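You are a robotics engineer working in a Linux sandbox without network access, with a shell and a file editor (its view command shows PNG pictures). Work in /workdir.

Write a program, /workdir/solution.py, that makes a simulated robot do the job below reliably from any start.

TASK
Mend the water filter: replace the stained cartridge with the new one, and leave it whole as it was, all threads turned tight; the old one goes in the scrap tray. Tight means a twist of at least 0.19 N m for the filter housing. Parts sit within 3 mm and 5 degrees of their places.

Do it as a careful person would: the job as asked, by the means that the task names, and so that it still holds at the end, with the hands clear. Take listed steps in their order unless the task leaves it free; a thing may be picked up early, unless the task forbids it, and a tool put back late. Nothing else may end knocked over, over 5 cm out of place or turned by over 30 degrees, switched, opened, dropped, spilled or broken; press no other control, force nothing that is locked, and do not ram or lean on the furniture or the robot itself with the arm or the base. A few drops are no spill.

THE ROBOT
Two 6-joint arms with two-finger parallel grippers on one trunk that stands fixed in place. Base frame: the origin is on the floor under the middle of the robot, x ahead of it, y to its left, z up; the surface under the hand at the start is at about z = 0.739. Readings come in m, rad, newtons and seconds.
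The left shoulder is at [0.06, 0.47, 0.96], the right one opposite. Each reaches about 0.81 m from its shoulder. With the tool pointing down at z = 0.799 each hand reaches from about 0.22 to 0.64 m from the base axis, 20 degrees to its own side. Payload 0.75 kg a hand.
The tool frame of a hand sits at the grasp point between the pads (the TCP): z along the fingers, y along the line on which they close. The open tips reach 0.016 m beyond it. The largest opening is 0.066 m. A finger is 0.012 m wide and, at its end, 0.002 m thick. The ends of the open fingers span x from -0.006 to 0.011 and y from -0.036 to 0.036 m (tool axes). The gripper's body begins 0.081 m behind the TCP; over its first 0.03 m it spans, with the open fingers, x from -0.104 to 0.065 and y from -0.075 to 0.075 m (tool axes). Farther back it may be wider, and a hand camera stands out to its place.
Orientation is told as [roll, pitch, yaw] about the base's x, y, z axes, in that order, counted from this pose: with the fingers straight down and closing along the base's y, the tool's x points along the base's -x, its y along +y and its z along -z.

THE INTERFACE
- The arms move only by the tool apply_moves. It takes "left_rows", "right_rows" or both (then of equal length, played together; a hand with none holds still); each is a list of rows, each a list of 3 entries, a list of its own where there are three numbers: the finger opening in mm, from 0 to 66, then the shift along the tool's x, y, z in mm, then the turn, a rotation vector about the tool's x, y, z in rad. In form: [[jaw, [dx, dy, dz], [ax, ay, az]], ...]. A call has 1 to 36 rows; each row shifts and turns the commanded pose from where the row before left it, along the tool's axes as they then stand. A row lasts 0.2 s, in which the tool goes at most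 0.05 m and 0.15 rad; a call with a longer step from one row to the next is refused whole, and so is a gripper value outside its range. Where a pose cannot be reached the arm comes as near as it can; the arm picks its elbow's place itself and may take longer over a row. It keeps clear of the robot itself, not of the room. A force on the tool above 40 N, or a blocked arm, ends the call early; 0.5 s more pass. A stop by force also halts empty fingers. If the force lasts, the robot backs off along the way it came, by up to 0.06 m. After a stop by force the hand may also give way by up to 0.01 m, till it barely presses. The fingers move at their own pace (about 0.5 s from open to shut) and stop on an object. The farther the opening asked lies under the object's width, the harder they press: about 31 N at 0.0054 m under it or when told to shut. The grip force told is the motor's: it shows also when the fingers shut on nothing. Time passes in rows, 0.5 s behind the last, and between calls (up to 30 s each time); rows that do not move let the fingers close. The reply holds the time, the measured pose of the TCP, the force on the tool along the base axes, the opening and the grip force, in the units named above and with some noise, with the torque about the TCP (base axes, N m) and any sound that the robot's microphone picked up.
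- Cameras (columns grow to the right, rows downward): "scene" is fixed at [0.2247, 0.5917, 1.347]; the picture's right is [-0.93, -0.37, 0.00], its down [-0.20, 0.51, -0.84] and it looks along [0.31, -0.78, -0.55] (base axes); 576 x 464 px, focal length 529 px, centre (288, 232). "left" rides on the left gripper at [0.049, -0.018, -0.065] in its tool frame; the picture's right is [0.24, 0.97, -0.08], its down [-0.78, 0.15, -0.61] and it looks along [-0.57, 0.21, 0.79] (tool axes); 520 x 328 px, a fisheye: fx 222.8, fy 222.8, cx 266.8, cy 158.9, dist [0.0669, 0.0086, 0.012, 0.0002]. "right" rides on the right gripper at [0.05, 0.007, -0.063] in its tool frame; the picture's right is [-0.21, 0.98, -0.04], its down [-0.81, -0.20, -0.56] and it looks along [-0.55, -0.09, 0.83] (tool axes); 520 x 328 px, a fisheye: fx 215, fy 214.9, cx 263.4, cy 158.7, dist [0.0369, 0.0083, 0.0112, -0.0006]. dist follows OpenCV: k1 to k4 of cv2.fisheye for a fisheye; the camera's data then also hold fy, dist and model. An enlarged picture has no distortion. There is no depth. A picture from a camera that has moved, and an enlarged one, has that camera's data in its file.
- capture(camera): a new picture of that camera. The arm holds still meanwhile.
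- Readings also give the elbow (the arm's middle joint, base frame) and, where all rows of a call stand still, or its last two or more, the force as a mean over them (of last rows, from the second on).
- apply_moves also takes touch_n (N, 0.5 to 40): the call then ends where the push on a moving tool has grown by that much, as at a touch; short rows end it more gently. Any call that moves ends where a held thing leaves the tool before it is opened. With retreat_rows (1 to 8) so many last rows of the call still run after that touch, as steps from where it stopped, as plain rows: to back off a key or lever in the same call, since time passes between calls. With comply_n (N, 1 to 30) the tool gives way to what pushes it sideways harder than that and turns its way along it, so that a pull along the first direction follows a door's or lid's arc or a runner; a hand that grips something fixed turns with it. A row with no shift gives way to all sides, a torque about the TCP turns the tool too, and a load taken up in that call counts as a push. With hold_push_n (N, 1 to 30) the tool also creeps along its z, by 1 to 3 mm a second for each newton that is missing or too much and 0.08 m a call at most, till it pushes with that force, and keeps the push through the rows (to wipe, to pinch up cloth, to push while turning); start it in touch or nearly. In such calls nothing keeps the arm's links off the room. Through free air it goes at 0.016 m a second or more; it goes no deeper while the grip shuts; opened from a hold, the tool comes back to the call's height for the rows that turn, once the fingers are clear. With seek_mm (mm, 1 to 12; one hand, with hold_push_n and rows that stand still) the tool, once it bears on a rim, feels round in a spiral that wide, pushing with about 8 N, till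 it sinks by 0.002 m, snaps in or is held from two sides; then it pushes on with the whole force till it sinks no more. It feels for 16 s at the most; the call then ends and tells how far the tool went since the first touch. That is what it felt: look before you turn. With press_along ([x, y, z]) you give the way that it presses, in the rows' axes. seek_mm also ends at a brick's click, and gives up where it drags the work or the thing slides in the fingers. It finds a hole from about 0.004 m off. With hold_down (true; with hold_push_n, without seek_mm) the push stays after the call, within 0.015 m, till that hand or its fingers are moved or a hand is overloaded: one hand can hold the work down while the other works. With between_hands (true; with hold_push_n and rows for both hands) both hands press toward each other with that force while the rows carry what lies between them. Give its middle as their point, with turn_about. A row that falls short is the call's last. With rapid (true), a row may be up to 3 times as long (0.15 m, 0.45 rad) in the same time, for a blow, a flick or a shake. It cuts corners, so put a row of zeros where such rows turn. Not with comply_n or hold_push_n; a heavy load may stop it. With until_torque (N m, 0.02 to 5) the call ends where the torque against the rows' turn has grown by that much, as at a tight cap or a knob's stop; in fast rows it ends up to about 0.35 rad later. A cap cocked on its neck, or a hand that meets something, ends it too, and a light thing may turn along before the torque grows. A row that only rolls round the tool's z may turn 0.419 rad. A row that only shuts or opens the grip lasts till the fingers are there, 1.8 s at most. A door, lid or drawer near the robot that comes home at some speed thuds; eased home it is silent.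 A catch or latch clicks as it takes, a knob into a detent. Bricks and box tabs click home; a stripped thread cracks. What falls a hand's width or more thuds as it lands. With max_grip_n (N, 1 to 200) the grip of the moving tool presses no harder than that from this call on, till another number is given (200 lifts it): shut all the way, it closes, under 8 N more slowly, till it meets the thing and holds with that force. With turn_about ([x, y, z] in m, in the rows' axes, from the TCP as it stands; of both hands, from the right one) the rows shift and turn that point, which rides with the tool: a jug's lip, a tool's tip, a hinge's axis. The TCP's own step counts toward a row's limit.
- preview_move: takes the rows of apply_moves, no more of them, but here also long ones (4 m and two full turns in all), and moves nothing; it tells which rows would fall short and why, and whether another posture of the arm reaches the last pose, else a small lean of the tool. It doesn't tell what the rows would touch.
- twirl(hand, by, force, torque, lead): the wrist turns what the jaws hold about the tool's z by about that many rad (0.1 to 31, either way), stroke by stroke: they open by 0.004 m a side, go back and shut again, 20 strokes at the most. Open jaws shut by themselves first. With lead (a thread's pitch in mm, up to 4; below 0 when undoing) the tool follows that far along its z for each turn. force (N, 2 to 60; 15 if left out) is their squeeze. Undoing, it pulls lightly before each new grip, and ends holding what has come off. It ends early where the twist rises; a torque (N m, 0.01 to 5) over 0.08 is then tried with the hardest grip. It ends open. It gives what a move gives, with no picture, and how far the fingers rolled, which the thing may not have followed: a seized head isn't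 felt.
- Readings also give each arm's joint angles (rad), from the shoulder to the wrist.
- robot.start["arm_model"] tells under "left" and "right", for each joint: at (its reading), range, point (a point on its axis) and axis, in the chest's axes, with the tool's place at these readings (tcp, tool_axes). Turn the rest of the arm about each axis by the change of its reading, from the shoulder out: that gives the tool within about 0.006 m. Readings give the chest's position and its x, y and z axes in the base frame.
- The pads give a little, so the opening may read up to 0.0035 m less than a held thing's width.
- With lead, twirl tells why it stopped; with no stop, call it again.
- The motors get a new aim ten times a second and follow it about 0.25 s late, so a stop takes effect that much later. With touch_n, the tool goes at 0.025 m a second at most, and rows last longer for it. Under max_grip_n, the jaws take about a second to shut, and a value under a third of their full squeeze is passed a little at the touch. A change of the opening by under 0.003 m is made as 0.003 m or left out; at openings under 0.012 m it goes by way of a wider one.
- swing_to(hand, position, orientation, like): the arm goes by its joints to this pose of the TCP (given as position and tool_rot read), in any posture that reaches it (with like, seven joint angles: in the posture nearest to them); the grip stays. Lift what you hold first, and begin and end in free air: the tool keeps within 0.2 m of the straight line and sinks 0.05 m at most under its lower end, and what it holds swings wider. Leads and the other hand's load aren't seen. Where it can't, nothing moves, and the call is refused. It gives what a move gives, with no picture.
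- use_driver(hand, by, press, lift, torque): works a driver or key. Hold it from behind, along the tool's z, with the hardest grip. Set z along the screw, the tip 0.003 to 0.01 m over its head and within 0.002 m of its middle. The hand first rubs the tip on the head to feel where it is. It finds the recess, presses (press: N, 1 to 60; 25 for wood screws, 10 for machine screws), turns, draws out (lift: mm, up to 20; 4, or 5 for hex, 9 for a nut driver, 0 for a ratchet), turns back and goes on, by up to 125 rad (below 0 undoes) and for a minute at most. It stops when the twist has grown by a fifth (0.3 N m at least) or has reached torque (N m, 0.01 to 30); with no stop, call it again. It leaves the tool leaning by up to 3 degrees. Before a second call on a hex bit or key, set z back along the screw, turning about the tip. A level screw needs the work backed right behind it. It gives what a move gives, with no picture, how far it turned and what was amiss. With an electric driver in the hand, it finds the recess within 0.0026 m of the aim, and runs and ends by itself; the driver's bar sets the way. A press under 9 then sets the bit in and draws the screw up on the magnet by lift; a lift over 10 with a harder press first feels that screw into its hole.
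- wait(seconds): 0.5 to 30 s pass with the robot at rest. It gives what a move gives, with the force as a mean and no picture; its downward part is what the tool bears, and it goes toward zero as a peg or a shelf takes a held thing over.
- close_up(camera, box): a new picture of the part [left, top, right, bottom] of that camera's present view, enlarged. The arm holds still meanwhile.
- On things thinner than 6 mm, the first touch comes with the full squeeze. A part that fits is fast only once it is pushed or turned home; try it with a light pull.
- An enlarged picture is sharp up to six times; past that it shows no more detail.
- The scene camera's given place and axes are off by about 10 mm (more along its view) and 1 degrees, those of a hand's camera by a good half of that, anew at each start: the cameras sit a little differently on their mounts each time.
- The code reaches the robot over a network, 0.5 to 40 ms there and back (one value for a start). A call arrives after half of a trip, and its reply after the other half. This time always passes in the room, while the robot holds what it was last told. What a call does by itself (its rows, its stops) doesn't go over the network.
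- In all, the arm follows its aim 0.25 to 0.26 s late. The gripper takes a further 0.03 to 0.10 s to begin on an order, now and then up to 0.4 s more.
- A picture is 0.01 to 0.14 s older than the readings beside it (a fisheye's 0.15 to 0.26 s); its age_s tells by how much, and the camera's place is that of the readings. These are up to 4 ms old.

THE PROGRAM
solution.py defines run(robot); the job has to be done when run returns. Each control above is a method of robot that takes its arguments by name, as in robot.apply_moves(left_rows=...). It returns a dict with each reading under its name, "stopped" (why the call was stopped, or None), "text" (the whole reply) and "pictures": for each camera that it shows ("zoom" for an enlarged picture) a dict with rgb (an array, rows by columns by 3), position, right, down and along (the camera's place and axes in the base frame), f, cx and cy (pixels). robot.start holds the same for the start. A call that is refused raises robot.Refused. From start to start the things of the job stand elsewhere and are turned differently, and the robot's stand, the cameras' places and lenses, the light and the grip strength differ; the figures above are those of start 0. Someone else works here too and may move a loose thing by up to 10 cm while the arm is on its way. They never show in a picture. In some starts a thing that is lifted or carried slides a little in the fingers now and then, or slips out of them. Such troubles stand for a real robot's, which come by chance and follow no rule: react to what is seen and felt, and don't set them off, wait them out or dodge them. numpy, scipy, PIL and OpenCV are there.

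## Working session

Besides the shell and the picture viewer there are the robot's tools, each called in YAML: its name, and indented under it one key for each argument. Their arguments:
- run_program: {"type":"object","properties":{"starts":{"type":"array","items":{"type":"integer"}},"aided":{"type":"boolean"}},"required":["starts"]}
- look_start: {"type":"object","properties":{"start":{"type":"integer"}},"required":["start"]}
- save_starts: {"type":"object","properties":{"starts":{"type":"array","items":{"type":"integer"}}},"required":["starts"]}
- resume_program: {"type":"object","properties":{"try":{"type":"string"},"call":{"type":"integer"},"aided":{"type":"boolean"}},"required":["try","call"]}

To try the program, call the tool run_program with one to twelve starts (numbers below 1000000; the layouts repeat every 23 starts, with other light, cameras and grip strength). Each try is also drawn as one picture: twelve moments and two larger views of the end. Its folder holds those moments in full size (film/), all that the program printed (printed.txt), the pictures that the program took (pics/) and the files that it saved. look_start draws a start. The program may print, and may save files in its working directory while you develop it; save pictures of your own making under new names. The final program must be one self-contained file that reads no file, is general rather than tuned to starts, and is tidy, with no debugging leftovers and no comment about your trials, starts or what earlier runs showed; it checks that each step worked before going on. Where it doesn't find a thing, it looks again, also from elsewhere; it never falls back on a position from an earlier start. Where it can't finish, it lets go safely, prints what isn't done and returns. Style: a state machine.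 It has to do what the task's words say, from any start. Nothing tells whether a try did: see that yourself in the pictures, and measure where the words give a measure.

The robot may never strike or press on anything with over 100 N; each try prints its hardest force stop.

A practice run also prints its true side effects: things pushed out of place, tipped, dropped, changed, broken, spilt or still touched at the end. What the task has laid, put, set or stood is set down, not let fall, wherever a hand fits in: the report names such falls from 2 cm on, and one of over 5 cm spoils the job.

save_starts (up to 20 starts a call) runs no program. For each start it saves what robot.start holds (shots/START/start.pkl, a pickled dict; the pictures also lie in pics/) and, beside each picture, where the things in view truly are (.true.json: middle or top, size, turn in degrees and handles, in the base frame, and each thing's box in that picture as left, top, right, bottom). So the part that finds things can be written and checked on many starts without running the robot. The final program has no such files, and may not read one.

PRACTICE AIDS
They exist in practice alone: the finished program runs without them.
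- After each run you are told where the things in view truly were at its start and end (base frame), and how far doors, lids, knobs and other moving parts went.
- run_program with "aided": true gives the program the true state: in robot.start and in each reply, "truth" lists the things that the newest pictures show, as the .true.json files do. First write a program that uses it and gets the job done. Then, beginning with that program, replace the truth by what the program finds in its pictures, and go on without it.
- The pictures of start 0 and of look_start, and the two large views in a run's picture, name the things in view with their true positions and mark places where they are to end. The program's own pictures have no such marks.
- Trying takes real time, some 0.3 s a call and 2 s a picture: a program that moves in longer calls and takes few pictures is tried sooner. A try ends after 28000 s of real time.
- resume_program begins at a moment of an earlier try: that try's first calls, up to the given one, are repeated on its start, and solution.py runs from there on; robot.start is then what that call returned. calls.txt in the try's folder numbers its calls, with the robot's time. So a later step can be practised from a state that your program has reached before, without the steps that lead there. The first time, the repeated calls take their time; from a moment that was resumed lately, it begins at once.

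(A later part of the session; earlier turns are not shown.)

run_program:
  starts: [357,358,359,360,361,362,363,364,365,366,367,368]
  aided: false

```text
start 357: the program ran to its end; ended at 736 s after 544 calls; force stops 0; side effects: none; picture: runs/056_start357/film.png
truly, at the start (base frame, m): new cartridge middle [0.424, -0.122, 0.801], turned -37.0 degrees; centring cap middle [0.437, 0.039, 0.897], turned -97.0 degrees; filter housing middle [0.437, 0.039, 0.848], turned -97.0 degrees; stained cartridge middle [0.437, 0.039, 0.836], turned -97.0 degrees; scrap top [0.556, 0.314, 0.747], turned -95.0 degrees; water filter middle [0.454, 0.1, 0.845], turned -97.0 degrees; scrap tray middle [0.556, 0.314, 0.76], turned -95.0 degrees; leaflet middle [0.75, 0.093, 0.879], turned -87.0 degrees
truly, at the end (base frame, m): new cartridge middle [0.441, 0.037, 0.836], turned -8.0 degrees; centring cap middle [0.441, 0.037, 0.897], turned -93.0 degrees; filter housing middle [0.442, 0.037, 0.849], turned 44.0 degrees; stained cartridge middle [0.537, 0.313, 0.769], turned -5.0 degrees; scrap top [0.556, 0.314, 0.747], turned -95.0 degrees; water filter middle [0.454, 0.1, 0.845], turned -94.0 degrees; caddy shelf middle [0.46, -0.454, 0.761], turned -101.0 degrees; scrap tray middle [0.556, 0.314, 0.76], turned -95.0 degrees; sample bag middle [0.637, -0.415, 0.829]; top nut middle [0.417, 0.558, 0.752], turned -127.0 degrees
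The housing is tightened with 0.37 N m.
The filter is mended and the stained cartridge is in the scrap tray.

start 358: the program ran to its end; ended at 609 s after 477 calls; force stops 0; side effects: none; picture: runs/056_start358/film.png
truly, at the start (base frame, m): new cartridge middle [0.431, -0.383, 0.794], turned 180.0 degrees; centring cap middle [0.439, -0.157, 0.881], turned -79.0 degrees; filter housing middle [0.439, -0.157, 0.838], turned -79.0 degrees; stained cartridge middle [0.439, -0.157, 0.826], turned -79.0 degrees; scrap top [0.533, 0.082, 0.747], turned -84.0 degrees; water filter middle [0.436, -0.1, 0.835], turned -79.0 degrees; scrap tray middle [0.533, 0.082, 0.761], turned -84.0 degrees; caddy shelf middle [0.383, -0.708, 0.761], turned -148.0 degrees
truly, at the end (base frame, m): new cartridge middle [0.439, -0.157, 0.826], turned -154.0 degrees; centring cap middle [0.439, -0.156, 0.881], turned -80.0 degrees; filter housing middle [0.439, -0.157, 0.838], turned -170.0 degrees; stained cartridge middle [0.534, 0.081, 0.766], turned -18.0 degrees; scrap top [0.533, 0.082, 0.747], turned -84.0 degrees; water filter middle [0.436, -0.1, 0.835], turned -79.0 degrees; top nut middle [0.467, 0.324, 0.752], turned -58.0 degrees; thrust collar middle [0.478, 0.424, 0.748], turned -83.0 degrees; scrap tray middle [0.533, 0.082, 0.761], turned -84.0 degrees; ring burr middle [0.522, 0.499, 0.753], turned -88.0 degrees
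The housing is tightened with 0.37 N m.
The filter is mended and the stained cartridge is in the scrap tray.

start 359: the program ran to its end; ended at 593 s after 444 calls; force stops 0; side effects: none; picture: runs/056_start359/film.png
truly, at the start (base frame, m): new cartridge middle [0.437, -0.206, 0.794], turned -137.0 degrees; filter housing middle [0.444, -0.082, 0.841], turned -71.0 degrees; stained cartridge middle [0.444, -0.082, 0.828], turned -71.0 degrees; scrap top [0.55, 0.221, 0.743], turned -89.0 degrees; water filter middle [0.433, -0.021, 0.838], turned -71.0 degrees; scrap tray middle [0.55, 0.221, 0.756], turned -89.0 degrees
truly, at the end (base frame, m): new cartridge middle [0.443, -0.083, 0.828], turned -127.0 degrees; filter housing middle [0.443, -0.083, 0.841], turned 127.0 degrees; stained cartridge middle [0.547, 0.219, 0.763], turned 1.0 degrees; scrap top [0.55, 0.221, 0.743], turned -89.0 degrees; water filter middle [0.432, -0.022, 0.838], turned -72.0 degrees; scrap tray middle [0.55, 0.221, 0.756], turned -89.0 degrees; top nut middle [0.509, 0.483, 0.749], turned -72.0 degrees; thrust collar middle [0.388, 0.542, 0.745], turned -131.0 degrees
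The housing is tightened with 0.37 N m.
The filter is mended and the stained cartridge is in the scrap tray.

start 360: the program ran to its end; ended at 592 s after 450 calls; force stops 0; side effects: none; picture: runs/056_start360/film.png
truly, at the start (base frame, m): new cartridge middle [0.453, -0.202, 0.804], turned -14.0 degrees; filter housing middle [0.473, -0.092, 0.851], turned -88.0 degrees; stained cartridge middle [0.473, -0.092, 0.838], turned -88.0 degrees; scrap top [0.545, 0.198, 0.753], turned -75.0 degrees; water filter middle [0.479, -0.031, 0.848], turned -88.0 degrees; scrap tray middle [0.545, 0.198, 0.767], turned -75.0 degrees
truly, at the end (base frame, m): new cartridge middle [0.473, -0.092, 0.838], turned -5.0 degrees; filter housing middle [0.473, -0.092, 0.851], turned -11.0 degrees; stained cartridge middle [0.533, 0.196, 0.773], turned -9.0 degrees; scrap top [0.545, 0.198, 0.753], turned -75.0 degrees; water filter middle [0.479, -0.031, 0.848], turned -88.0 degrees; scrap tray middle [0.545, 0.198, 0.767], turned -75.0 degrees; sample bag middle [0.555, -0.519, 0.836]
The housing is tightened with 0.37 N m.
The filter is mended and the stained cartridge is in the scrap tray.

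start 361: the program ran to its end; ended at 675 s after 507 calls; force stops 0; side effects: none; picture: runs/056_start361/film.png
truly, at the start (base frame, m): new cartridge middle [0.399, -0.185, 0.796], turned 73.0 degrees; centring cap middle [0.491, -0.088, 0.892], turned -82.0 degrees; filter housing middle [0.491, -0.088, 0.844], turned -82.0 degrees; stained cartridge middle [0.491, -0.088, 0.831], turned -82.0 degrees; scrap top [0.556, 0.204, 0.743], turned -85.0 degrees; water filter middle [0.491, -0.024, 0.841], turned -82.0 degrees; scrap tray middle [0.556, 0.204, 0.757], turned -85.0 degrees
truly, at the end (base frame, m): new cartridge middle [0.483, -0.094, 0.831], turned 73.0 degrees; centring cap middle [0.482, -0.093, 0.892], turned -56.0 degrees; filter housing middle [0.483, -0.094, 0.844], turned 76.0 degrees; stained cartridge middle [0.554, 0.2, 0.764], turned 6.0 degrees; scrap top [0.556, 0.204, 0.743], turned -85.0 degrees; water filter middle [0.487, -0.03, 0.841], turned -86.0 degrees; scrap tray middle [0.556, 0.204, 0.757], turned -85.0 degrees; thrust collar middle [0.429, 0.527, 0.745], turned -109.0 degrees
The housing is tightened with 0.38 N m.
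The filter is mended and the stained cartridge is in the scrap tray.

start 362: the program ran to its end; ended at 596 s after 452 calls; force stops 0; side effects: none; picture: runs/056_start362/film.png
truly, at the start (base frame, m): new cartridge middle [0.475, -0.279, 0.786], turned 143.0 degrees; filter housing middle [0.502, -0.115, 0.831], turned -79.0 degrees; stained cartridge middle [0.502, -0.115, 0.819], turned -79.0 degrees; scrap top [0.545, 0.166, 0.735], turned -104.0 degrees; scrap tray middle [0.545, 0.166, 0.749], turned -104.0 degrees; water filter middle [0.498, -0.055, 0.828], turned -79.0 degrees; top nut middle [0.489, 0.408, 0.741], turned -114.0 degrees
truly, at the end (base frame, m): new cartridge middle [0.5, -0.119, 0.819], turned 160.0 degrees; filter housing middle [0.5, -0.119, 0.831], turned 81.0 degrees; stained cartridge middle [0.539, 0.162, 0.756], turned -14.0 degrees; scrap top [0.545, 0.166, 0.735], turned -104.0 degrees; top nut middle [0.489, 0.408, 0.741], turned -114.0 degrees; scrap tray middle [0.545, 0.166, 0.749], turned -104.0 degrees; water filter middle [0.498, -0.058, 0.828], turned -80.0 degrees; thrust collar middle [0.515, 0.465, 0.737], turned -99.0 degrees
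The housing is tightened with 0.37 N m.
The filter is mended and the stained cartridge is in the scrap tray.

start 363: the program ran to its end; ended at 578 s after 438 calls; force stops 0; side effects: none; picture: runs/056_start363/film.png
truly, at the start (base frame, m): new cartridge middle [0.525, -0.204, 0.784], turned -63.0 degrees; filter housing middle [0.423, -0.045, 0.827], turned -101.0 degrees; stained cartridge middle [0.423, -0.045, 0.816], turned -101.0 degrees; scrap top [0.486, 0.235, 0.738], turned -90.0 degrees; water filter middle [0.441, 0.009, 0.824], turned -101.0 degrees; scrap tray middle [0.486, 0.235, 0.752], turned -90.0 degrees; leaflet middle [0.716, 0.06, 0.866], turned -101.0 degrees
truly, at the end (base frame, m): new cartridge middle [0.422, -0.045, 0.816], turned -43.0 degrees; filter housing middle [0.422, -0.045, 0.827], turned 104.0 degrees; stained cartridge middle [0.479, 0.231, 0.757], turned 0.0 degrees; scrap top [0.486, 0.235, 0.738], turned -90.0 degrees; scrap tray middle [0.486, 0.235, 0.752], turned -90.0 degrees; water filter middle [0.44, 0.009, 0.824], turned -100.0 degrees
The housing is tightened with 0.36 N m.
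The filter is mended and the stained cartridge is in the scrap tray.

start 364: the program ran to its end; ended at 590 s after 452 calls; force stops 0; side effects: none; picture: runs/056_start364/film.png
truly, at the start (base frame, m): new cartridge middle [0.263, -0.251, 0.799], turned 154.0 degrees; filter housing middle [0.393, -0.081, 0.845], turned -82.0 degrees; stained cartridge middle [0.393, -0.081, 0.833], turned -82.0 degrees; scrap top [0.524, 0.176, 0.748], turned -96.0 degrees; water filter middle [0.393, -0.02, 0.842], turned -82.0 degrees; scrap tray middle [0.524, 0.176, 0.761], turned -96.0 degrees; leaflet middle [0.701, -0.021, 0.87], turned -91.0 degrees
truly, at the end (base frame, m): new cartridge middle [0.394, -0.081, 0.833], turned 156.0 degrees; filter housing middle [0.394, -0.081, 0.845], turned -105.0 degrees; stained cartridge middle [0.519, 0.176, 0.768], turned -5.0 degrees; scrap top [0.524, 0.176, 0.748], turned -96.0 degrees; water filter middle [0.393, -0.02, 0.842], turned -81.0 degrees; scrap tray middle [0.524, 0.176, 0.761], turned -96.0 degrees; thrust collar middle [0.434, 0.48, 0.75], turned -82.0 degrees
The housing is tightened with 0.37 N m.
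The filter is mended and the stained cartridge is in the scrap tray.

start 365: the program ran to its end; ended at 606 s after 451 calls; force stops 0; side effects: none; picture: runs/056_start365/film.png
truly, at the start (base frame, m): new cartridge middle [0.483, -0.271, 0.791], turned 133.0 degrees; centring cap middle [0.463, -0.091, 0.877], turned -85.0 degrees; filter housing middle [0.463, -0.091, 0.834], turned -85.0 degrees; stained cartridge middle [0.463, -0.091, 0.823], turned -85.0 degrees; scrap top [0.656, 0.144, 0.743], turned -99.0 degrees; water filter middle [0.466, -0.033, 0.831], turned -85.0 degrees; scrap tray middle [0.656, 0.144, 0.757], turned -99.0 degrees; leaflet middle [0.746, -0.219, 0.878], turned -96.0 degrees
truly, at the end (base frame, m): new cartridge middle [0.465, -0.091, 0.823], turned 151.0 degrees; centring cap middle [0.465, -0.09, 0.877], turned -85.0 degrees; filter housing middle [0.465, -0.091, 0.834], turned 73.0 degrees; stained cartridge middle [0.653, 0.141, 0.762], turned -9.0 degrees; scrap top [0.646, 0.148, 0.743], turned -99.0 degrees; water filter middle [0.467, -0.033, 0.831], turned -84.0 degrees; top nut middle [0.478, 0.441, 0.749], turned -85.0 degrees; thrust collar middle [0.471, 0.518, 0.745], turned -51.0 degrees
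The housing is tightened with 0.37 N m.
The filter is mended and the stained cartridge is in the scrap tray.

start 366: the program ran to its end; ended at 631 s after 479 calls; force stops 0; side effects: none; picture: runs/056_start366/film.png
truly, at the start (base frame, m): new cartridge middle [0.48, -0.218, 0.803], turned 75.0 degrees; filter housing middle [0.48, -0.077, 0.852], turned -85.0 degrees; stained cartridge middle [0.48, -0.077, 0.839], turned -85.0 degrees; scrap top [0.574, 0.235, 0.749], turned -102.0 degrees; water filter middle [0.483, -0.012, 0.849], turned -85.0 degrees
truly, at the end (base frame, m): new cartridge middle [0.474, -0.08, 0.839], turned 86.0 degrees; filter housing middle [0.474, -0.08, 0.852], turned 77.0 degrees; stained cartridge middle [0.566, 0.235, 0.77], turned -12.0 degrees; scrap top [0.574, 0.235, 0.749], turned -102.0 degrees; water filter middle [0.481, -0.016, 0.849], turned -88.0 degrees; scrap tray middle [0.574, 0.235, 0.763], turned -102.0 degrees; top nut middle [0.515, 0.48, 0.754], turned -128.0 degrees
The housing is tightened with 0.37 N m.
The filter is mended and the stained cartridge is in the scrap tray.

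start 367: the program ran to its end; ended at 563 s after 423 calls; force stops 0; side effects: none; picture: runs/056_start367/film.png
truly, at the start (base frame, m): new cartridge middle [0.422, -0.23, 0.8], turned 57.0 degrees; filter housing middle [0.417, -0.072, 0.846], turned -70.0 degrees; stained cartridge middle [0.417, -0.072, 0.834], turned -70.0 degrees; scrap top [0.442, 0.202, 0.748], turned -66.0 degrees; water filter middle [0.403, -0.011, 0.843], turned -70.0 degrees; scrap tray middle [0.442, 0.202, 0.762], turned -66.0 degrees
truly, at the end (base frame, m): new cartridge middle [0.417, -0.072, 0.834], turned 98.0 degrees; filter housing middle [0.417, -0.072, 0.846], turned -104.0 degrees; stained cartridge middle [0.452, 0.206, 0.768], turned 26.0 degrees; scrap top [0.442, 0.202, 0.748], turned -66.0 degrees; scrap tray middle [0.442, 0.202, 0.762], turned -66.0 degrees; water filter middle [0.403, -0.011, 0.843], turned -70.0 degrees; top nut middle [0.428, 0.506, 0.754], turned -92.0 degrees
The housing is tightened with 0.36 N m.
The filter is mended and the stained cartridge is in the scrap tray.

start 368: the program ran to its end; ended at 593 s after 447 calls; force stops 0; side effects: none; picture: runs/056_start368/film.png
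truly, at the start (base frame, m): new cartridge middle [0.537, -0.31, 0.793], turned -6.0 degrees; filter housing middle [0.458, -0.142, 0.838], turned -104.0 degrees; stained cartridge middle [0.458, -0.142, 0.826], turned -104.0 degrees; scrap top [0.566, 0.132, 0.743], turned -92.0 degrees; water filter middle [0.481, -0.087, 0.835], turned -104.0 degrees; scrap tray middle [0.566, 0.132, 0.757], turned -92.0 degrees
truly, at the end (base frame, m): new cartridge middle [0.458, -0.142, 0.826], turned 14.0 degrees; filter housing middle [0.458, -0.142, 0.838], turned 136.0 degrees; stained cartridge middle [0.555, 0.133, 0.763], turned -2.0 degrees; scrap top [0.566, 0.132, 0.743], turned -92.0 degrees; water filter middle [0.481, -0.087, 0.835], turned -104.0 degrees; top nut middle [0.442, 0.422, 0.749], turned -125.0 degrees; scrap tray middle [0.566, 0.132, 0.757], turned -92.0 degrees; thrust collar middle [0.505, 0.472, 0.745], turned -133.0 degrees; ring burr middle [0.433, 0.535, 0.75], turned -41.0 degrees
The housing is tightened with 0.38 N m.
The filter is mended and the stained cartridge is in the scrap tray.
```

View /workdir/runs/056_start357/film.png

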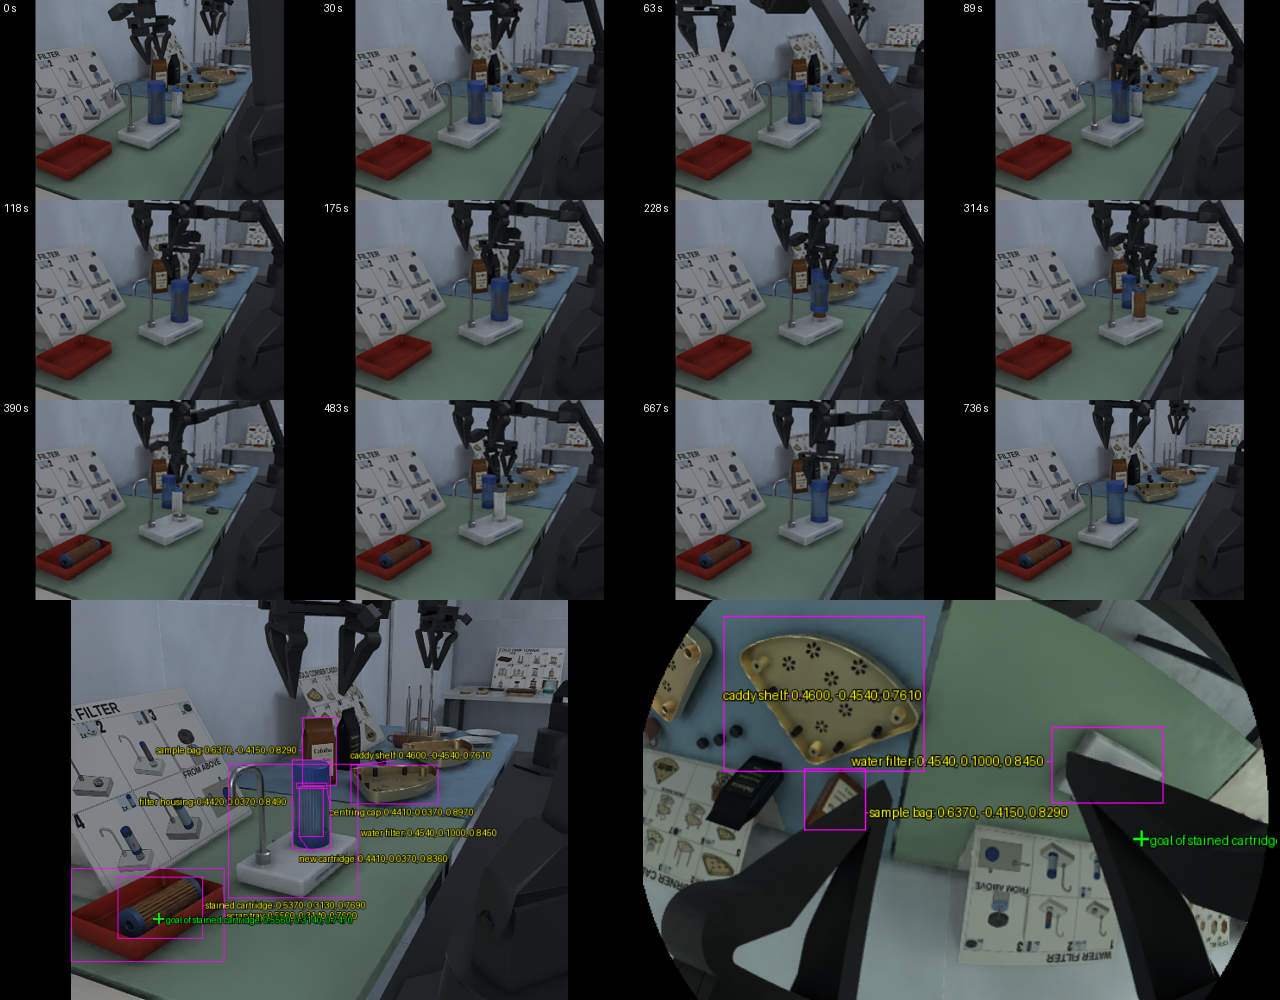

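run_program:
  starts: [369,370,371,372,373,374,375,376,377,378,379]
  aided: false

```text
start 369: the program ran to its end; ended at 619 s after 466 calls; force stops 0; side effects: none; picture: runs/057_start369/film.png
truly, at the start (base frame, m): new cartridge middle [0.459, -0.201, 0.796], turned -101.0 degrees; filter housing middle [0.463, -0.073, 0.842], turned -92.0 degrees; stained cartridge middle [0.463, -0.073, 0.83], turned -92.0 degrees; scrap top [0.447, 0.217, 0.746], turned -90.0 degrees; scrap tray middle [0.447, 0.217, 0.76], turned -90.0 degrees; water filter middle [0.474, -0.012, 0.839], turned -92.0 degrees; top nut middle [0.439, 0.468, 0.751], turned -78.0 degrees
truly, at the end (base frame, m): new cartridge middle [0.463, -0.073, 0.83], turned -90.0 degrees; filter housing middle [0.463, -0.073, 0.842], turned 90.0 degrees; stained cartridge middle [0.442, 0.211, 0.766], turned 0.0 degrees; scrap top [0.447, 0.217, 0.746], turned -90.0 degrees; scrap tray middle [0.447, 0.217, 0.76], turned -90.0 degrees; top nut middle [0.439, 0.468, 0.751], turned -78.0 degrees; water filter middle [0.474, -0.012, 0.839], turned -92.0 degrees; thrust collar middle [0.45, 0.539, 0.747], turned -39.0 degrees
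The housing is tightened with 0.36 N m.
The filter is mended and the stained cartridge is in the scrap tray.

start 370: the program ran to its end; ended at 608 s after 459 calls; force stops 0; side effects: none; picture: runs/057_start370/film.png
truly, at the start (base frame, m): new cartridge middle [0.56, -0.259, 0.79], turned -85.0 degrees; filter housing middle [0.45, -0.116, 0.835], turned -67.0 degrees; stained cartridge middle [0.45, -0.116, 0.823], turned -67.0 degrees; scrap top [0.432, 0.159, 0.741], turned -95.0 degrees; scrap tray middle [0.432, 0.159, 0.755], turned -95.0 degrees; water filter middle [0.434, -0.058, 0.832], turned -67.0 degrees; sample bag middle [0.561, -0.531, 0.816]
truly, at the end (base frame, m): new cartridge middle [0.45, -0.116, 0.823], turned -60.0 degrees; filter housing middle [0.45, -0.116, 0.835], turned 82.0 degrees; stained cartridge middle [0.432, 0.16, 0.76], turned -4.0 degrees; scrap top [0.432, 0.159, 0.741], turned -95.0 degrees; top nut middle [0.378, 0.392, 0.746], turned -107.0 degrees; scrap tray middle [0.432, 0.159, 0.755], turned -95.0 degrees; water filter middle [0.434, -0.058, 0.832], turned -67.0 degrees; crank grip middle [0.428, 0.457, 0.756], turned -120.0 degrees; thrust collar middle [0.354, 0.514, 0.742], turned -145.0 degrees
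fit_new: the right arm was stopped: stopped in row 5 (right hand): the held thing left the tool; the commanded pose is now the measured one
The housing is tightened with 0.37 N m.
The filter is mended and the stained cartridge is in the scrap tray.

start 371: the program ran to its end; ended at 595 s after 456 calls; force stops 0; side effects: none; picture: runs/057_start371/film.png
truly, at the start (base frame, m): new cartridge middle [0.281, -0.22, 0.786], turned -78.0 degrees; centring cap middle [0.371, -0.132, 0.876], turned -92.0 degrees; filter housing middle [0.371, -0.132, 0.831], turned -92.0 degrees; stained cartridge middle [0.371, -0.132, 0.819], turned -92.0 degrees; scrap top [0.489, 0.16, 0.737], turned -81.0 degrees; water filter middle [0.381, -0.073, 0.828], turned -92.0 degrees; scrap tray middle [0.489, 0.16, 0.751], turned -81.0 degrees; leaflet middle [0.613, -0.211, 0.858], turned -88.0 degrees; sample bag middle [0.481, -0.574, 0.821]; top nut middle [0.456, 0.4, 0.741], turned -82.0 degrees
truly, at the end (base frame, m): new cartridge middle [0.371, -0.132, 0.819], turned -80.0 degrees; centring cap middle [0.371, -0.132, 0.876], turned -90.0 degrees; filter housing middle [0.371, -0.132, 0.831], turned -119.0 degrees; stained cartridge middle [0.487, 0.161, 0.757], turned 9.0 degrees; scrap top [0.489, 0.16, 0.737], turned -81.0 degrees; water filter middle [0.382, -0.073, 0.828], turned -92.0 degrees; scrap tray middle [0.489, 0.16, 0.751], turned -81.0 degrees; top nut middle [0.456, 0.4, 0.741], turned -82.0 degrees; leaflet middle [0.613, -0.211, 0.858], turned -88.0 degrees; thrust collar middle [0.378, 0.448, 0.738], turned -84.0 degrees; crank grip middle [0.5, 0.492, 0.752], turned -98.0 degrees; sample bag middle [0.481,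 -0.574, 0.821]
The housing is tightened with 0.37 N m.
The filter is mended and the stained cartridge is in the scrap tray.

start 372: the program ran to its end; ended at 540 s after 417 calls; force stops 0; side effects: none; picture: runs/057_start372/film.png
truly, at the start (base frame, m): new cartridge middle [0.551, -0.317, 0.797], turned -87.0 degrees; filter housing middle [0.43, -0.136, 0.847], turned -104.0 degrees; stained cartridge middle [0.43, -0.136, 0.833], turned -104.0 degrees; scrap top [0.546, 0.155, 0.742], turned -92.0 degrees; water filter middle [0.455, -0.074, 0.843], turned -104.0 degrees; scrap tray middle [0.546, 0.155, 0.756], turned -92.0 degrees
truly, at the end (base frame, m): new cartridge middle [0.43, -0.136, 0.833], turned -63.0 degrees; filter housing middle [0.43, -0.136, 0.847], turned 171.0 degrees; stained cartridge middle [0.539, 0.152, 0.764], turned -2.0 degrees; scrap top [0.546, 0.155, 0.742], turned -92.0 degrees; water filter middle [0.455, -0.074, 0.843], turned -104.0 degrees; scrap tray middle [0.546, 0.155, 0.756], turned -92.0 degrees; thrust collar middle [0.475, 0.477, 0.743], turned -125.0 degrees
The housing is tightened with 0.38 N m.
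The filter is mended and the stained cartridge is in the scrap tray.

start 373: the program ran to its end; ended at 597 s after 451 calls; force stops 0; side effects: none; picture: runs/057_start373/film.png
truly, at the start (base frame, m): new cartridge middle [0.459, -0.221, 0.79], turned 56.0 degrees; centring cap middle [0.382, -0.095, 0.888], turned -102.0 degrees; filter housing middle [0.382, -0.095, 0.839], turned -102.0 degrees; stained cartridge middle [0.382, -0.095, 0.826], turned -102.0 degrees; scrap top [0.443, 0.188, 0.735], turned -79.0 degrees; scrap tray middle [0.443, 0.188, 0.748], turned -79.0 degrees; water filter middle [0.405, -0.033, 0.835], turned -102.0 degrees; leaflet middle [0.666, 0.066, 0.866], turned -93.0 degrees
truly, at the end (base frame, m): new cartridge middle [0.382, -0.095, 0.826], turned 74.0 degrees; centring cap middle [0.383, -0.094, 0.888], turned -103.0 degrees; filter housing middle [0.382, -0.095, 0.839], turned 80.0 degrees; stained cartridge middle [0.441, 0.183, 0.757], turned 11.0 degrees; scrap top [0.443, 0.188, 0.735], turned -79.0 degrees; scrap tray middle [0.443, 0.188, 0.748], turned -79.0 degrees; water filter middle [0.405, -0.033, 0.835], turned -102.0 degrees; top nut middle [0.324, 0.479, 0.741], turned -67.0 degrees; thrust collar middle [0.321, 0.538, 0.737], turned -76.0 degrees; sample bag middle [0.568, -0.5, 0.818]
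The housing is tightened with 0.36 N m.
The filter is mended and the stained cartridge is in the scrap tray.

start 374: the program ran to its end; ended at 638 s after 490 calls; force stops 0; side effects: none; picture: runs/057_start374/film.png
truly, at the start (base frame, m): new cartridge middle [0.42, -0.335, 0.789], turned -47.0 degrees; centring cap middle [0.458, -0.097, 0.879], turned -90.0 degrees; filter housing middle [0.458, -0.097, 0.834], turned -90.0 degrees; stained cartridge middle [0.458, -0.097, 0.822], turned -90.0 degrees; scrap top [0.62, 0.22, 0.74], turned -95.0 degrees; water filter middle [0.466, -0.038, 0.831], turned -90.0 degrees
truly, at the end (base frame, m): new cartridge middle [0.458, -0.097, 0.822], turned -25.0 degrees; centring cap middle [0.457, -0.097, 0.879], turned -88.0 degrees; filter housing middle [0.458, -0.097, 0.834], turned 157.0 degrees; stained cartridge middle [0.618, 0.213, 0.76], turned -5.0 degrees; scrap top [0.62, 0.22, 0.74], turned -95.0 degrees; water filter middle [0.466, -0.038, 0.831], turned -90.0 degrees; crank grip middle [0.526, 0.47, 0.755], turned -114.0 degrees
The housing is tightened with 0.41 N m.
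The filter is mended and the stained cartridge is in the scrap tray.

start 375: the program ran to its end; ended at 821 s after 552 calls; force stops 0; side effects: none; picture: runs/057_start375/film.png
truly, at the start (base frame, m): new cartridge middle [0.457, -0.208, 0.792], turned 117.0 degrees; filter housing middle [0.414, -0.119, 0.836], turned -86.0 degrees; stained cartridge middle [0.414, -0.119, 0.824], turned -86.0 degrees; scrap top [0.497, 0.196, 0.744], turned -82.0 degrees; water filter middle [0.417, -0.06, 0.833], turned -86.0 degrees; scrap tray middle [0.497, 0.196, 0.758], turned -82.0 degrees
truly, at the end (base frame, m): new cartridge middle [0.414, -0.119, 0.824], turned 128.0 degrees; filter housing middle [0.414, -0.119, 0.836], turned -168.0 degrees; stained cartridge middle [0.493, 0.193, 0.764], turned 8.0 degrees; scrap top [0.497, 0.196, 0.744], turned -82.0 degrees; water filter middle [0.417, -0.06, 0.833], turned -85.0 degrees; scrap tray middle [0.497, 0.196, 0.758], turned -82.0 degrees; thrust collar middle [0.413, 0.509, 0.745], turned -60.0 degrees; crank grip middle [0.489, 0.497, 0.758], turned -96.0 degrees
fit_cap: the right arm was stopped: stopped in row 12 (right hand): the held thing left the tool; the commanded pose is now the measured one
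park: the right arm was stopped: stopped in row 18 (right hand): the held thing left the tool; the commanded pose is now the measured one
The housing is tightened with 0.37 N m.
The filter is mended and the stained cartridge is in the scrap tray.

start 376: the program ran to its end; ended at 318 s after 234 calls; force stops 0; side effects: none; picture: runs/057_start376/film.png
truly, at the start (base frame, m): new cartridge middle [0.425, -0.164, 0.782], turned -61.0 degrees; filter housing middle [0.426, -0.069, 0.825], turned -107.0 degrees; stained cartridge middle [0.426, -0.069, 0.814], turned -107.0 degrees; scrap top [0.539, 0.22, 0.734], turned -95.0 degrees; water filter middle [0.451, -0.017, 0.822], turned -107.0 degrees; scrap tray middle [0.539, 0.22, 0.748], turned -95.0 degrees; leaflet middle [0.727, 0.033, 0.863], turned -88.0 degrees
truly, at the end (base frame, m): new cartridge middle [0.425, -0.164, 0.782], turned -61.0 degrees; centring cap middle [0.425, -0.07, 0.869], turned -108.0 degrees; filter housing middle [0.532, -0.301, 0.793], turned 27.0 degrees; stained cartridge middle [0.426, -0.069, 0.814], turned -107.0 degrees; scrap top [0.539, 0.22, 0.734], turned -95.0 degrees; sample bag middle [0.62, -0.496, 0.814]; water filter middle [0.451, -0.017, 0.822], turned -107.0 degrees; sample bag middle [0.557, -0.666, 0.814]; leaflet middle [0.727, 0.033, 0.863], turned -88.0 degrees; scrap tray middle [0.539, 0.22, 0.748], turned -95.0 degrees; top nut middle [0.425, 0.493, 0.74], turned -91.0 degrees
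park: the housing is not in the right hand
park: the right arm cannot reach its goal
take_cap: the right arm cannot reach its goal
take_cap: the right arm cannot reach its goal
take_cap: the right arm cannot reach its goal
take_cap: the right arm cannot reach its goal
take_cap: the right arm cannot reach its goal
take_cap: the right arm cannot reach its goal
take_cap: the right arm cannot reach its goal
take_cap: the right arm cannot reach its goal
take_cap: the right arm cannot reach its goal
take_cap: the right arm cannot reach its goal
take_cap: the right arm cannot reach its goal
take_cap: the right arm cannot reach its goal
take_cap: the right arm cannot reach its goal
take_cap: the right arm cannot reach its goal
take_cap: the right arm cannot reach its goal
withdraw: the right arm cannot reach its goal
withdraw: the right arm cannot reach its goal
withdraw: the right arm cannot reach its goal
withdraw: the right arm cannot reach its goal
withdraw: the right arm cannot reach its goal
withdraw: the right arm cannot reach its goal
Not done: the filter is not closed tight over the new cartridge.
Not done: the stained cartridge is not in the scrap tray.
The stained cartridge is on the filter.
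The new cartridge is standing on the table.
The centring cap is on the filter.
The housing is standing on the table.

start 377: the program ran to its end; ended at 643 s after 470 calls; force stops 0; side effects: none; picture: runs/057_start377/film.png
truly, at the start (base frame, m): new cartridge middle [0.44, -0.335, 0.794], turned 145.0 degrees; filter housing middle [0.447, -0.127, 0.839], turned -110.0 degrees; stained cartridge middle [0.447, -0.127, 0.827], turned -110.0 degrees; scrap top [0.628, 0.116, 0.744], turned -100.0 degrees; water filter middle [0.475, -0.074, 0.836], turned -110.0 degrees; leaflet middle [0.771, -0.22, 0.877], turned -80.0 degrees
truly, at the end (base frame, m): new cartridge middle [0.447, -0.127, 0.827], turned 168.0 degrees; filter housing middle [0.447, -0.127, 0.839], turned 119.0 degrees; stained cartridge middle [0.655, 0.113, 0.764], turned 170.0 degrees; scrap top [0.621, 0.119, 0.744], turned -100.0 degrees; water filter middle [0.476, -0.073, 0.836], turned -110.0 degrees; thrust collar middle [0.48, 0.457, 0.745], turned -79.0 degrees
fit_cap: the centring cap is not seen where it was
The housing is tightened with 0.36 N m.
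The filter is mended and the stained cartridge is in the scrap tray.

start 378: the program ran to its end; ended at 651 s after 510 calls; force stops 0; side effects: none; picture: runs/057_start378/film.png
truly, at the start (base frame, m): new cartridge middle [0.284, -0.213, 0.808], turned 32.0 degrees; centring cap middle [0.431, -0.064, 0.907], turned -99.0 degrees; filter housing middle [0.431, -0.064, 0.858], turned -99.0 degrees; stained cartridge middle [0.431, -0.064, 0.845], turned -99.0 degrees; scrap top [0.56, 0.241, 0.753], turned -102.0 degrees; water filter middle [0.45, -0.001, 0.854], turned -99.0 degrees; scrap tray middle [0.56, 0.241, 0.766], turned -102.0 degrees; leaflet middle [0.722, -0.092, 0.875], turned -90.0 degrees
truly, at the end (base frame, m): new cartridge middle [0.43, -0.065, 0.845], turned 30.0 degrees; centring cap middle [0.43, -0.065, 0.907], turned -101.0 degrees; filter housing middle [0.43, -0.065, 0.858], turned -115.0 degrees; stained cartridge middle [0.562, 0.24, 0.775], turned -11.0 degrees; scrap top [0.56, 0.241, 0.753], turned -102.0 degrees; water filter middle [0.449, -0.002, 0.854], turned -99.0 degrees; scrap tray middle [0.56, 0.241, 0.766], turned -102.0 degrees; thrust collar middle [0.402, 0.515, 0.755], turned -44.0 degrees; top nut middle [0.46, 0.528, 0.759], turned -44.0 degrees
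take_housing: the right arm was stopped: stopped in row 6 (right hand): the held thing left the tool; the commanded pose is now the measured one
The housing is tightened with 0.36 N m.
The filter is mended and the stained cartridge is in the scrap tray.

start 379: the program ran to its end; ended at 606 s after 462 calls; force stops 0; side effects: none; picture: runs/057_start379/film.png
truly, at the start (base frame, m): new cartridge middle [0.482, -0.308, 0.79], turned 85.0 degrees; filter housing middle [0.434, -0.108, 0.836], turned -100.0 degrees; stained cartridge middle [0.434, -0.108, 0.824], turned -100.0 degrees; scrap top [0.529, 0.176, 0.74], turned -83.0 degrees; water filter middle [0.452, -0.049, 0.833], turned -100.0 degrees; scrap tray middle [0.529, 0.176, 0.753], turned -83.0 degrees; leaflet middle [0.752, -0.119, 0.872], turned -89.0 degrees; top nut middle [0.468, 0.424, 0.746], turned -122.0 degrees
truly, at the end (base frame, m): new cartridge middle [0.437, -0.11, 0.824], turned 109.0 degrees; filter housing middle [0.437, -0.11, 0.836], turned 4.0 degrees; stained cartridge middle [0.514, 0.17, 0.76], turned 7.0 degrees; scrap top [0.529, 0.176, 0.74], turned -83.0 degrees; scrap tray middle [0.529, 0.176, 0.753], turned -83.0 degrees; water filter middle [0.454, -0.051, 0.833], turned -98.0 degrees; top nut middle [0.468, 0.424, 0.746], turned -122.0 degrees; thrust collar middle [0.462, 0.515, 0.742], turned -46.0 degrees
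The housing is tightened with 0.36 N m.
The filter is mended and the stained cartridge is in the scrap tray.
```

View /workdir/runs/057_start376/film.png

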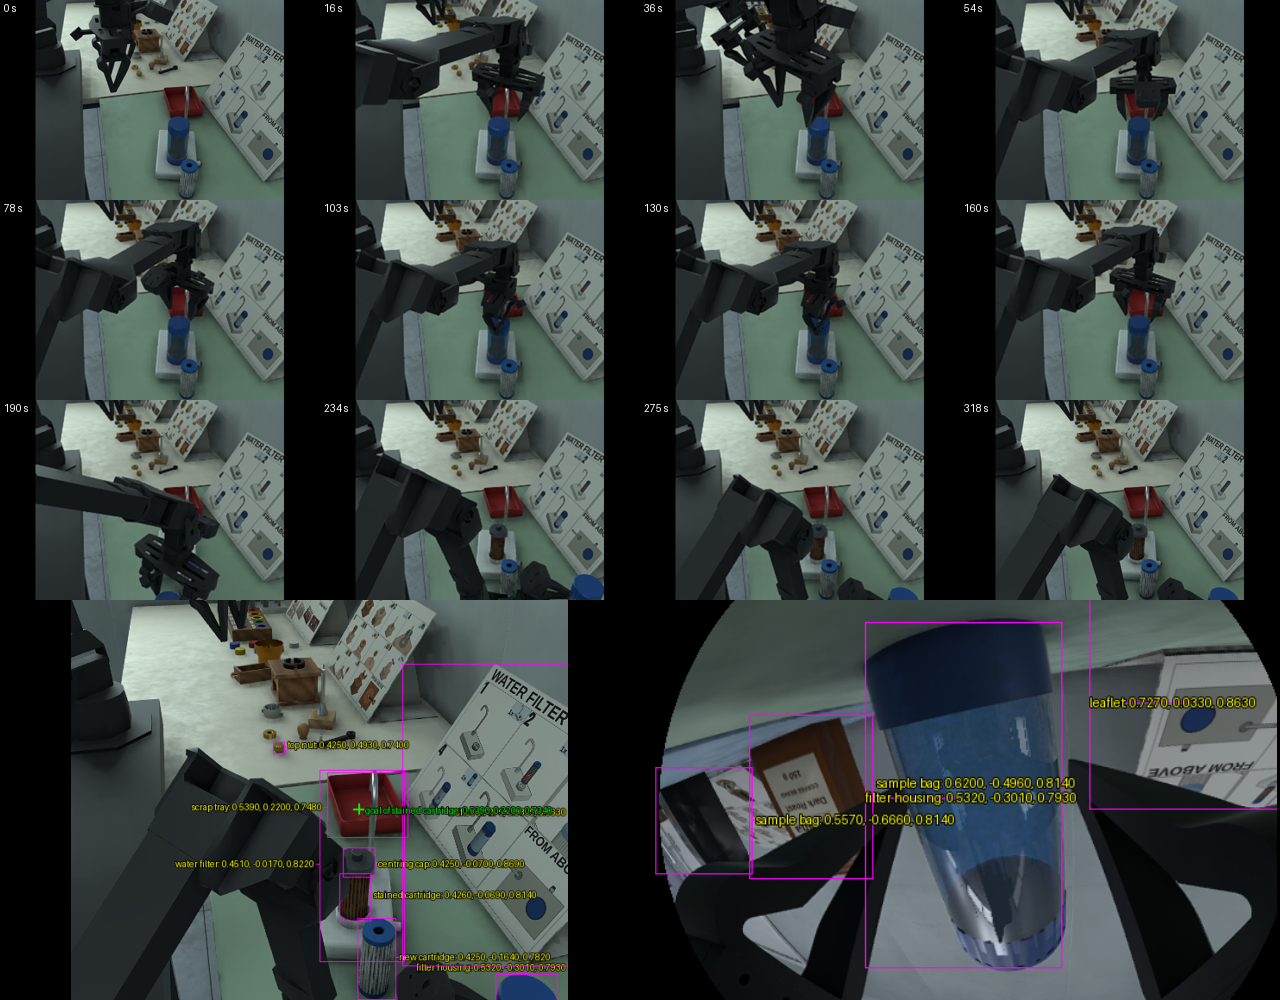

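```bash
cd /workdir && ls runs/057_start376 runs/057_start376/pics | head -100; sed -n 125,200p runs/057_start376/calls.txt | cut -c1-260
```

```text
runs/057_start376:
calls.txt
film
film.png
pics
printed.txt
solution.py

runs/057_start376/pics:
000_left.json
000_left.png
000_right.json
000_right.png
000_scene.json
000_scene.png
004_zoom.json
004_zoom.png
008_zoom.json
008_zoom.png
011_zoom.json
011_zoom.png
015_zoom.json
015_zoom.png
019_zoom.json
019_zoom.png
022_zoom.json
022_zoom.png
026_zoom.json
026_zoom.png
030_zoom.json
030_zoom.png
034_zoom.json
034_zoom.png
037_zoom.json
037_zoom.png
041_zoom.json
041_zoom.png
045_zoom.json
045_zoom.png
048_zoom.json
048_zoom.png
054_zoom.json
054_zoom.png
058_zoom.json
058_zoom.png
062_zoom.json
062_zoom.png
075_zoom.json
075_zoom.png
078_zoom.json
078_zoom.png
082_zoom.json
082_zoom.png
094_zoom.json
094_zoom.png
098_zoom.json
098_zoom.png
109_zoom.json
109_zoom.png
112_zoom.json
112_zoom.png
116_zoom.json
116_zoom.png
119_zoom.json
119_zoom.png
123_zoom.json
123_zoom.png
127_zoom.json
127_zoom.png
132_zoom.json
132_zoom.png
136_zoom.json
136_zoom.png
139_zoom.json
139_zoom.png
142_zoom.json
142_zoom.png
145_zoom.json
145_zoom.png
149_zoom.json
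149_zoom.png
152_zoom.json
152_zoom.png
155_zoom.json
155_zoom.png
159_zoom.json
159_zoom.png
166_zoom.json
166_zoom.png
170_zoom.json
170_zoom.png
173_zoom.json
173_zoom.png
176_zoom.json
176_zoom.png
180_zoom.json
180_zoom.png
125 180.3 s wait
126 180.3 s close_up
127 182.1 s apply_moves
128 183.1 s wait
129 183.1 s close_up
130 184.7 s apply_moves
131 185.7 s wait
132 185.7 s close_up
133 189.9 s apply_moves
134 190.9 s wait
135 190.9 s close_up
136 192.4 s wait
137 193.8 s apply_moves
138 195.7 s apply_moves
139 196.6 s apply_moves
140 198.2 s apply_moves
141 199.2 s wait
142 199.2 s close_up
143 204.0 s apply_moves
144 205.0 s wait
145 205.0 s close_up
146 208.3 s apply_moves
147 209.3 s wait
148 209.3 s close_up
149 212.7 s apply_moves
150 213.7 s wait
151 213.7 s close_up
152 216.9 s apply_moves
153 218.0 s wait
154 218.0 s close_up
155 221.6 s apply_moves
156 223.2 s apply_moves
157 225.6 s apply_moves
158 233.6 s apply_moves
159 234.9 s apply_moves
160 235.8 s apply_moves
161 236.7 s apply_moves
162 237.6 s apply_moves
163 238.6 s apply_moves
164 239.5 s apply_moves
165 240.4 s apply_moves
166 241.3 s apply_moves
167 242.2 s apply_moves
168 243.2 s apply_moves
169 244.1 s apply_moves
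170 244.8 s apply_moves
171 245.9 s apply_moves
172 247.6 s wait
173 248.5 s apply_moves
174 249.4 s apply_moves
175 251.0 s wait
176 251.9 s apply_moves
177 252.8 s apply_moves
178 254.4 s wait
179 255.3 s apply_moves
180 256.2 s apply_moves
181 257.8 s wait
182 258.7 s apply_moves
183 259.7 s apply_moves
184 261.2 s wait
185 262.1 s apply_moves
186 263.1 s apply_moves
187 264.6 s wait
188 265.5 s apply_moves
189 266.5 s apply_moves
190 268.0 s wait
191 268.9 s apply_moves
192 269.9 s apply_moves
193 271.4 s wait
194 272.4 s apply_moves
195 273.3 s apply_moves
196 274.9 s wait
197 275.8 s apply_moves
198 276.7 s apply_moves
199 278.2 s wait
200 279.2 s apply_moves
```

```bash
cd /workdir && cat devsol.py | head -80; cat > solution.py <<'E'
import pickle
def run(robot):
    s=dict(robot.start)
    for k,v in s.items():
        if k not in('pictures','text'): print(k,v)
    pickle.dump(s,open('state.pkl','wb'))
E
ls shots | head -40
```

```text
import sys; sys.path.insert(0,'/workdir')
import devrun
def run(robot): devrun.go(robot)
0
1
10
11
2
3
4
5
6
7
8
9
```

resume_program:
  try: "057_start376"
  call: 172

```text
start 376: the program ran to its end; ended at 248 s after 0 calls; force stops 0; side effects: none; picture: runs/058_start376/film.png
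truly, at the start (base frame, m): new cartridge middle [0.425, -0.164, 0.782], turned -61.0 degrees; filter housing middle [0.426, -0.069, 0.825], turned -107.0 degrees; stained cartridge middle [0.426, -0.069, 0.814], turned -107.0 degrees; scrap top [0.539, 0.22, 0.734], turned -95.0 degrees; water filter middle [0.451, -0.017, 0.822], turned -107.0 degrees; scrap tray middle [0.539, 0.22, 0.748], turned -95.0 degrees; leaflet middle [0.727, 0.033, 0.863], turned -88.0 degrees
truly, at the end (base frame, m): new cartridge middle [0.425, -0.164, 0.782], turned -61.0 degrees; centring cap middle [0.425, -0.07, 0.869], turned -108.0 degrees; filter housing middle [0.532, -0.301, 0.793], turned 27.0 degrees; stained cartridge middle [0.426, -0.069, 0.814], turned -107.0 degrees; scrap top [0.539, 0.22, 0.734], turned -95.0 degrees; sample bag middle [0.62, -0.496, 0.814]; water filter middle [0.451, -0.017, 0.822], turned -107.0 degrees; sample bag middle [0.557, -0.666, 0.814]; leaflet middle [0.727, 0.033, 0.863], turned -88.0 degrees; scrap tray middle [0.539, 0.22, 0.748], turned -95.0 degrees; top nut middle [0.425, 0.493, 0.74], turned -91.0 degrees
stopped None
t 247.6
left_position [0.3144, 0.2654, 1.0826]
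left_tool_rot [-0.077, -0.164, -0.483]
left_force [3.2, -1.5, 1.8]
left_mean force [2.2, -1.26, 1.42]
left_torque [0.03, 0.05, -0.04]
left_opening 0.066
left_grip_force 0.1
left_joint angles [0.646, -0.222, 0.0, 1.749, 0.051, 1.442, 0.154]
left_elbow [0.054, 0.475, 1.2661]
right_position [0.5184, -0.3053, 0.7806]
right_tool_rot [0.341, -1.398, -0.476]
right_force [0.1, 1.4, -0.8]
right_mean force [0.68, 0.53, -1.25]
right_torque [0.0, -0.03, -0.06]
right_opening 0.0658
right_grip_force 0.1
right_joint angles [0.627, 0.871, 0.0, 2.08, -2.353, 1.271, 3.061]
right_elbow [0.277, -0.3128, 1.1079]
chest position [-0.0, 0.0001, 0.9599]
chest axes [[1.0, 0.0, 0.0], [0.0, 1.0, 0.0], [0.0, 0.0, 1.0]]
arm_model {'left': {'at': [0.89396, 0.22497, 0.00017, 1.47602, 0.0, 1.45787, 0.8889], 'range': [[-3.05433, 3.05433], [-1.81514, 1.22173], [0.0, 0.0], [0.03491, 3.10669], [-3.05433, 3.05433], [-1.8326, 2.19911], [-3.05433, 3.05433]], 'point': [[0.06, 0.47, -0.048], [0.06, 0.47, 0.0], [0.06, 0.47, 0.0], [0.1383, 0.3726, 0.2791], [0.2625, 0.218, 0.2532], [0.3246, 0.1407, 0.2402], [0.3235, 0.1421, 0.1355]], 'axis': [[0.0, 0.0, -1.0], [0.7795, 0.6264, 0.0], [0.0, 0.0, 0.0], [0.7795, 0.6264, 0.0], [-0.6211, 0.7729, 0.1298], [0.7795, 0.6264, 0.0], [0.0108, -0.0135, 0.9999]], 'slides': [False, False, False, False, False, False, False], 'tcp': [0.3225, 0.1434, 0.0405], 'tool_axes': [[-0.9999, 0.0042, 0.0101], [0.0043, 0.9999, 0.0135], [-0.01, 0.0135, -0.9999]]}, 'right': {'at': [1.04755, 0.18169, 0.00017, 1.31929, 0.00035, 1.65841, 1.04109], 'range': [[-3.05433, 3.05433], [-1.81514, 1.22173], [0.0, 0.0], [0.03491, 3.10669], [-3.05433, 3.05433], [-1.8326, 2.19911], [-3.05433, 3.05433]], 'point': [[0.06, -0.47, -0.0481], [0.06, -0.47, 0.0], [0.06, -0.47, 0.0], [0.1163, -0.3723, 0.2843], [0.216,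 -0.1995, 0.2983], [0.2659, -0.1131, 0.3052], [0.2649, -0.1147, 0.2005]], 'axis': [[0.0, 0.0, 1.0], [-0.8662, 0.4996, 0.0], [0.0, 0.0, 0.0], [-0.8662, 0.4996, 0.0], [0.4984, 0.8641, 0.0698], [-0.8663, 0.4996, 0.0004], [-0.0092, -0.0152, -0.9998]], 'slides': [False, False, False, False, False, False, False], 'tcp': [0.2641, -0.1161, 0.1055], 'tool_axes': [[-0.9999, -0.0056, 0.0085], [-0.0058, 0.9999, -0.0151], [-0.0084, -0.0152, -0.9999]]}}
```

save_starts:
  starts: [376]

```text
shots/376: start.pkl, pics/000_scene.true.json, pics/000_right.true.json, pics/000_left.true.json
```

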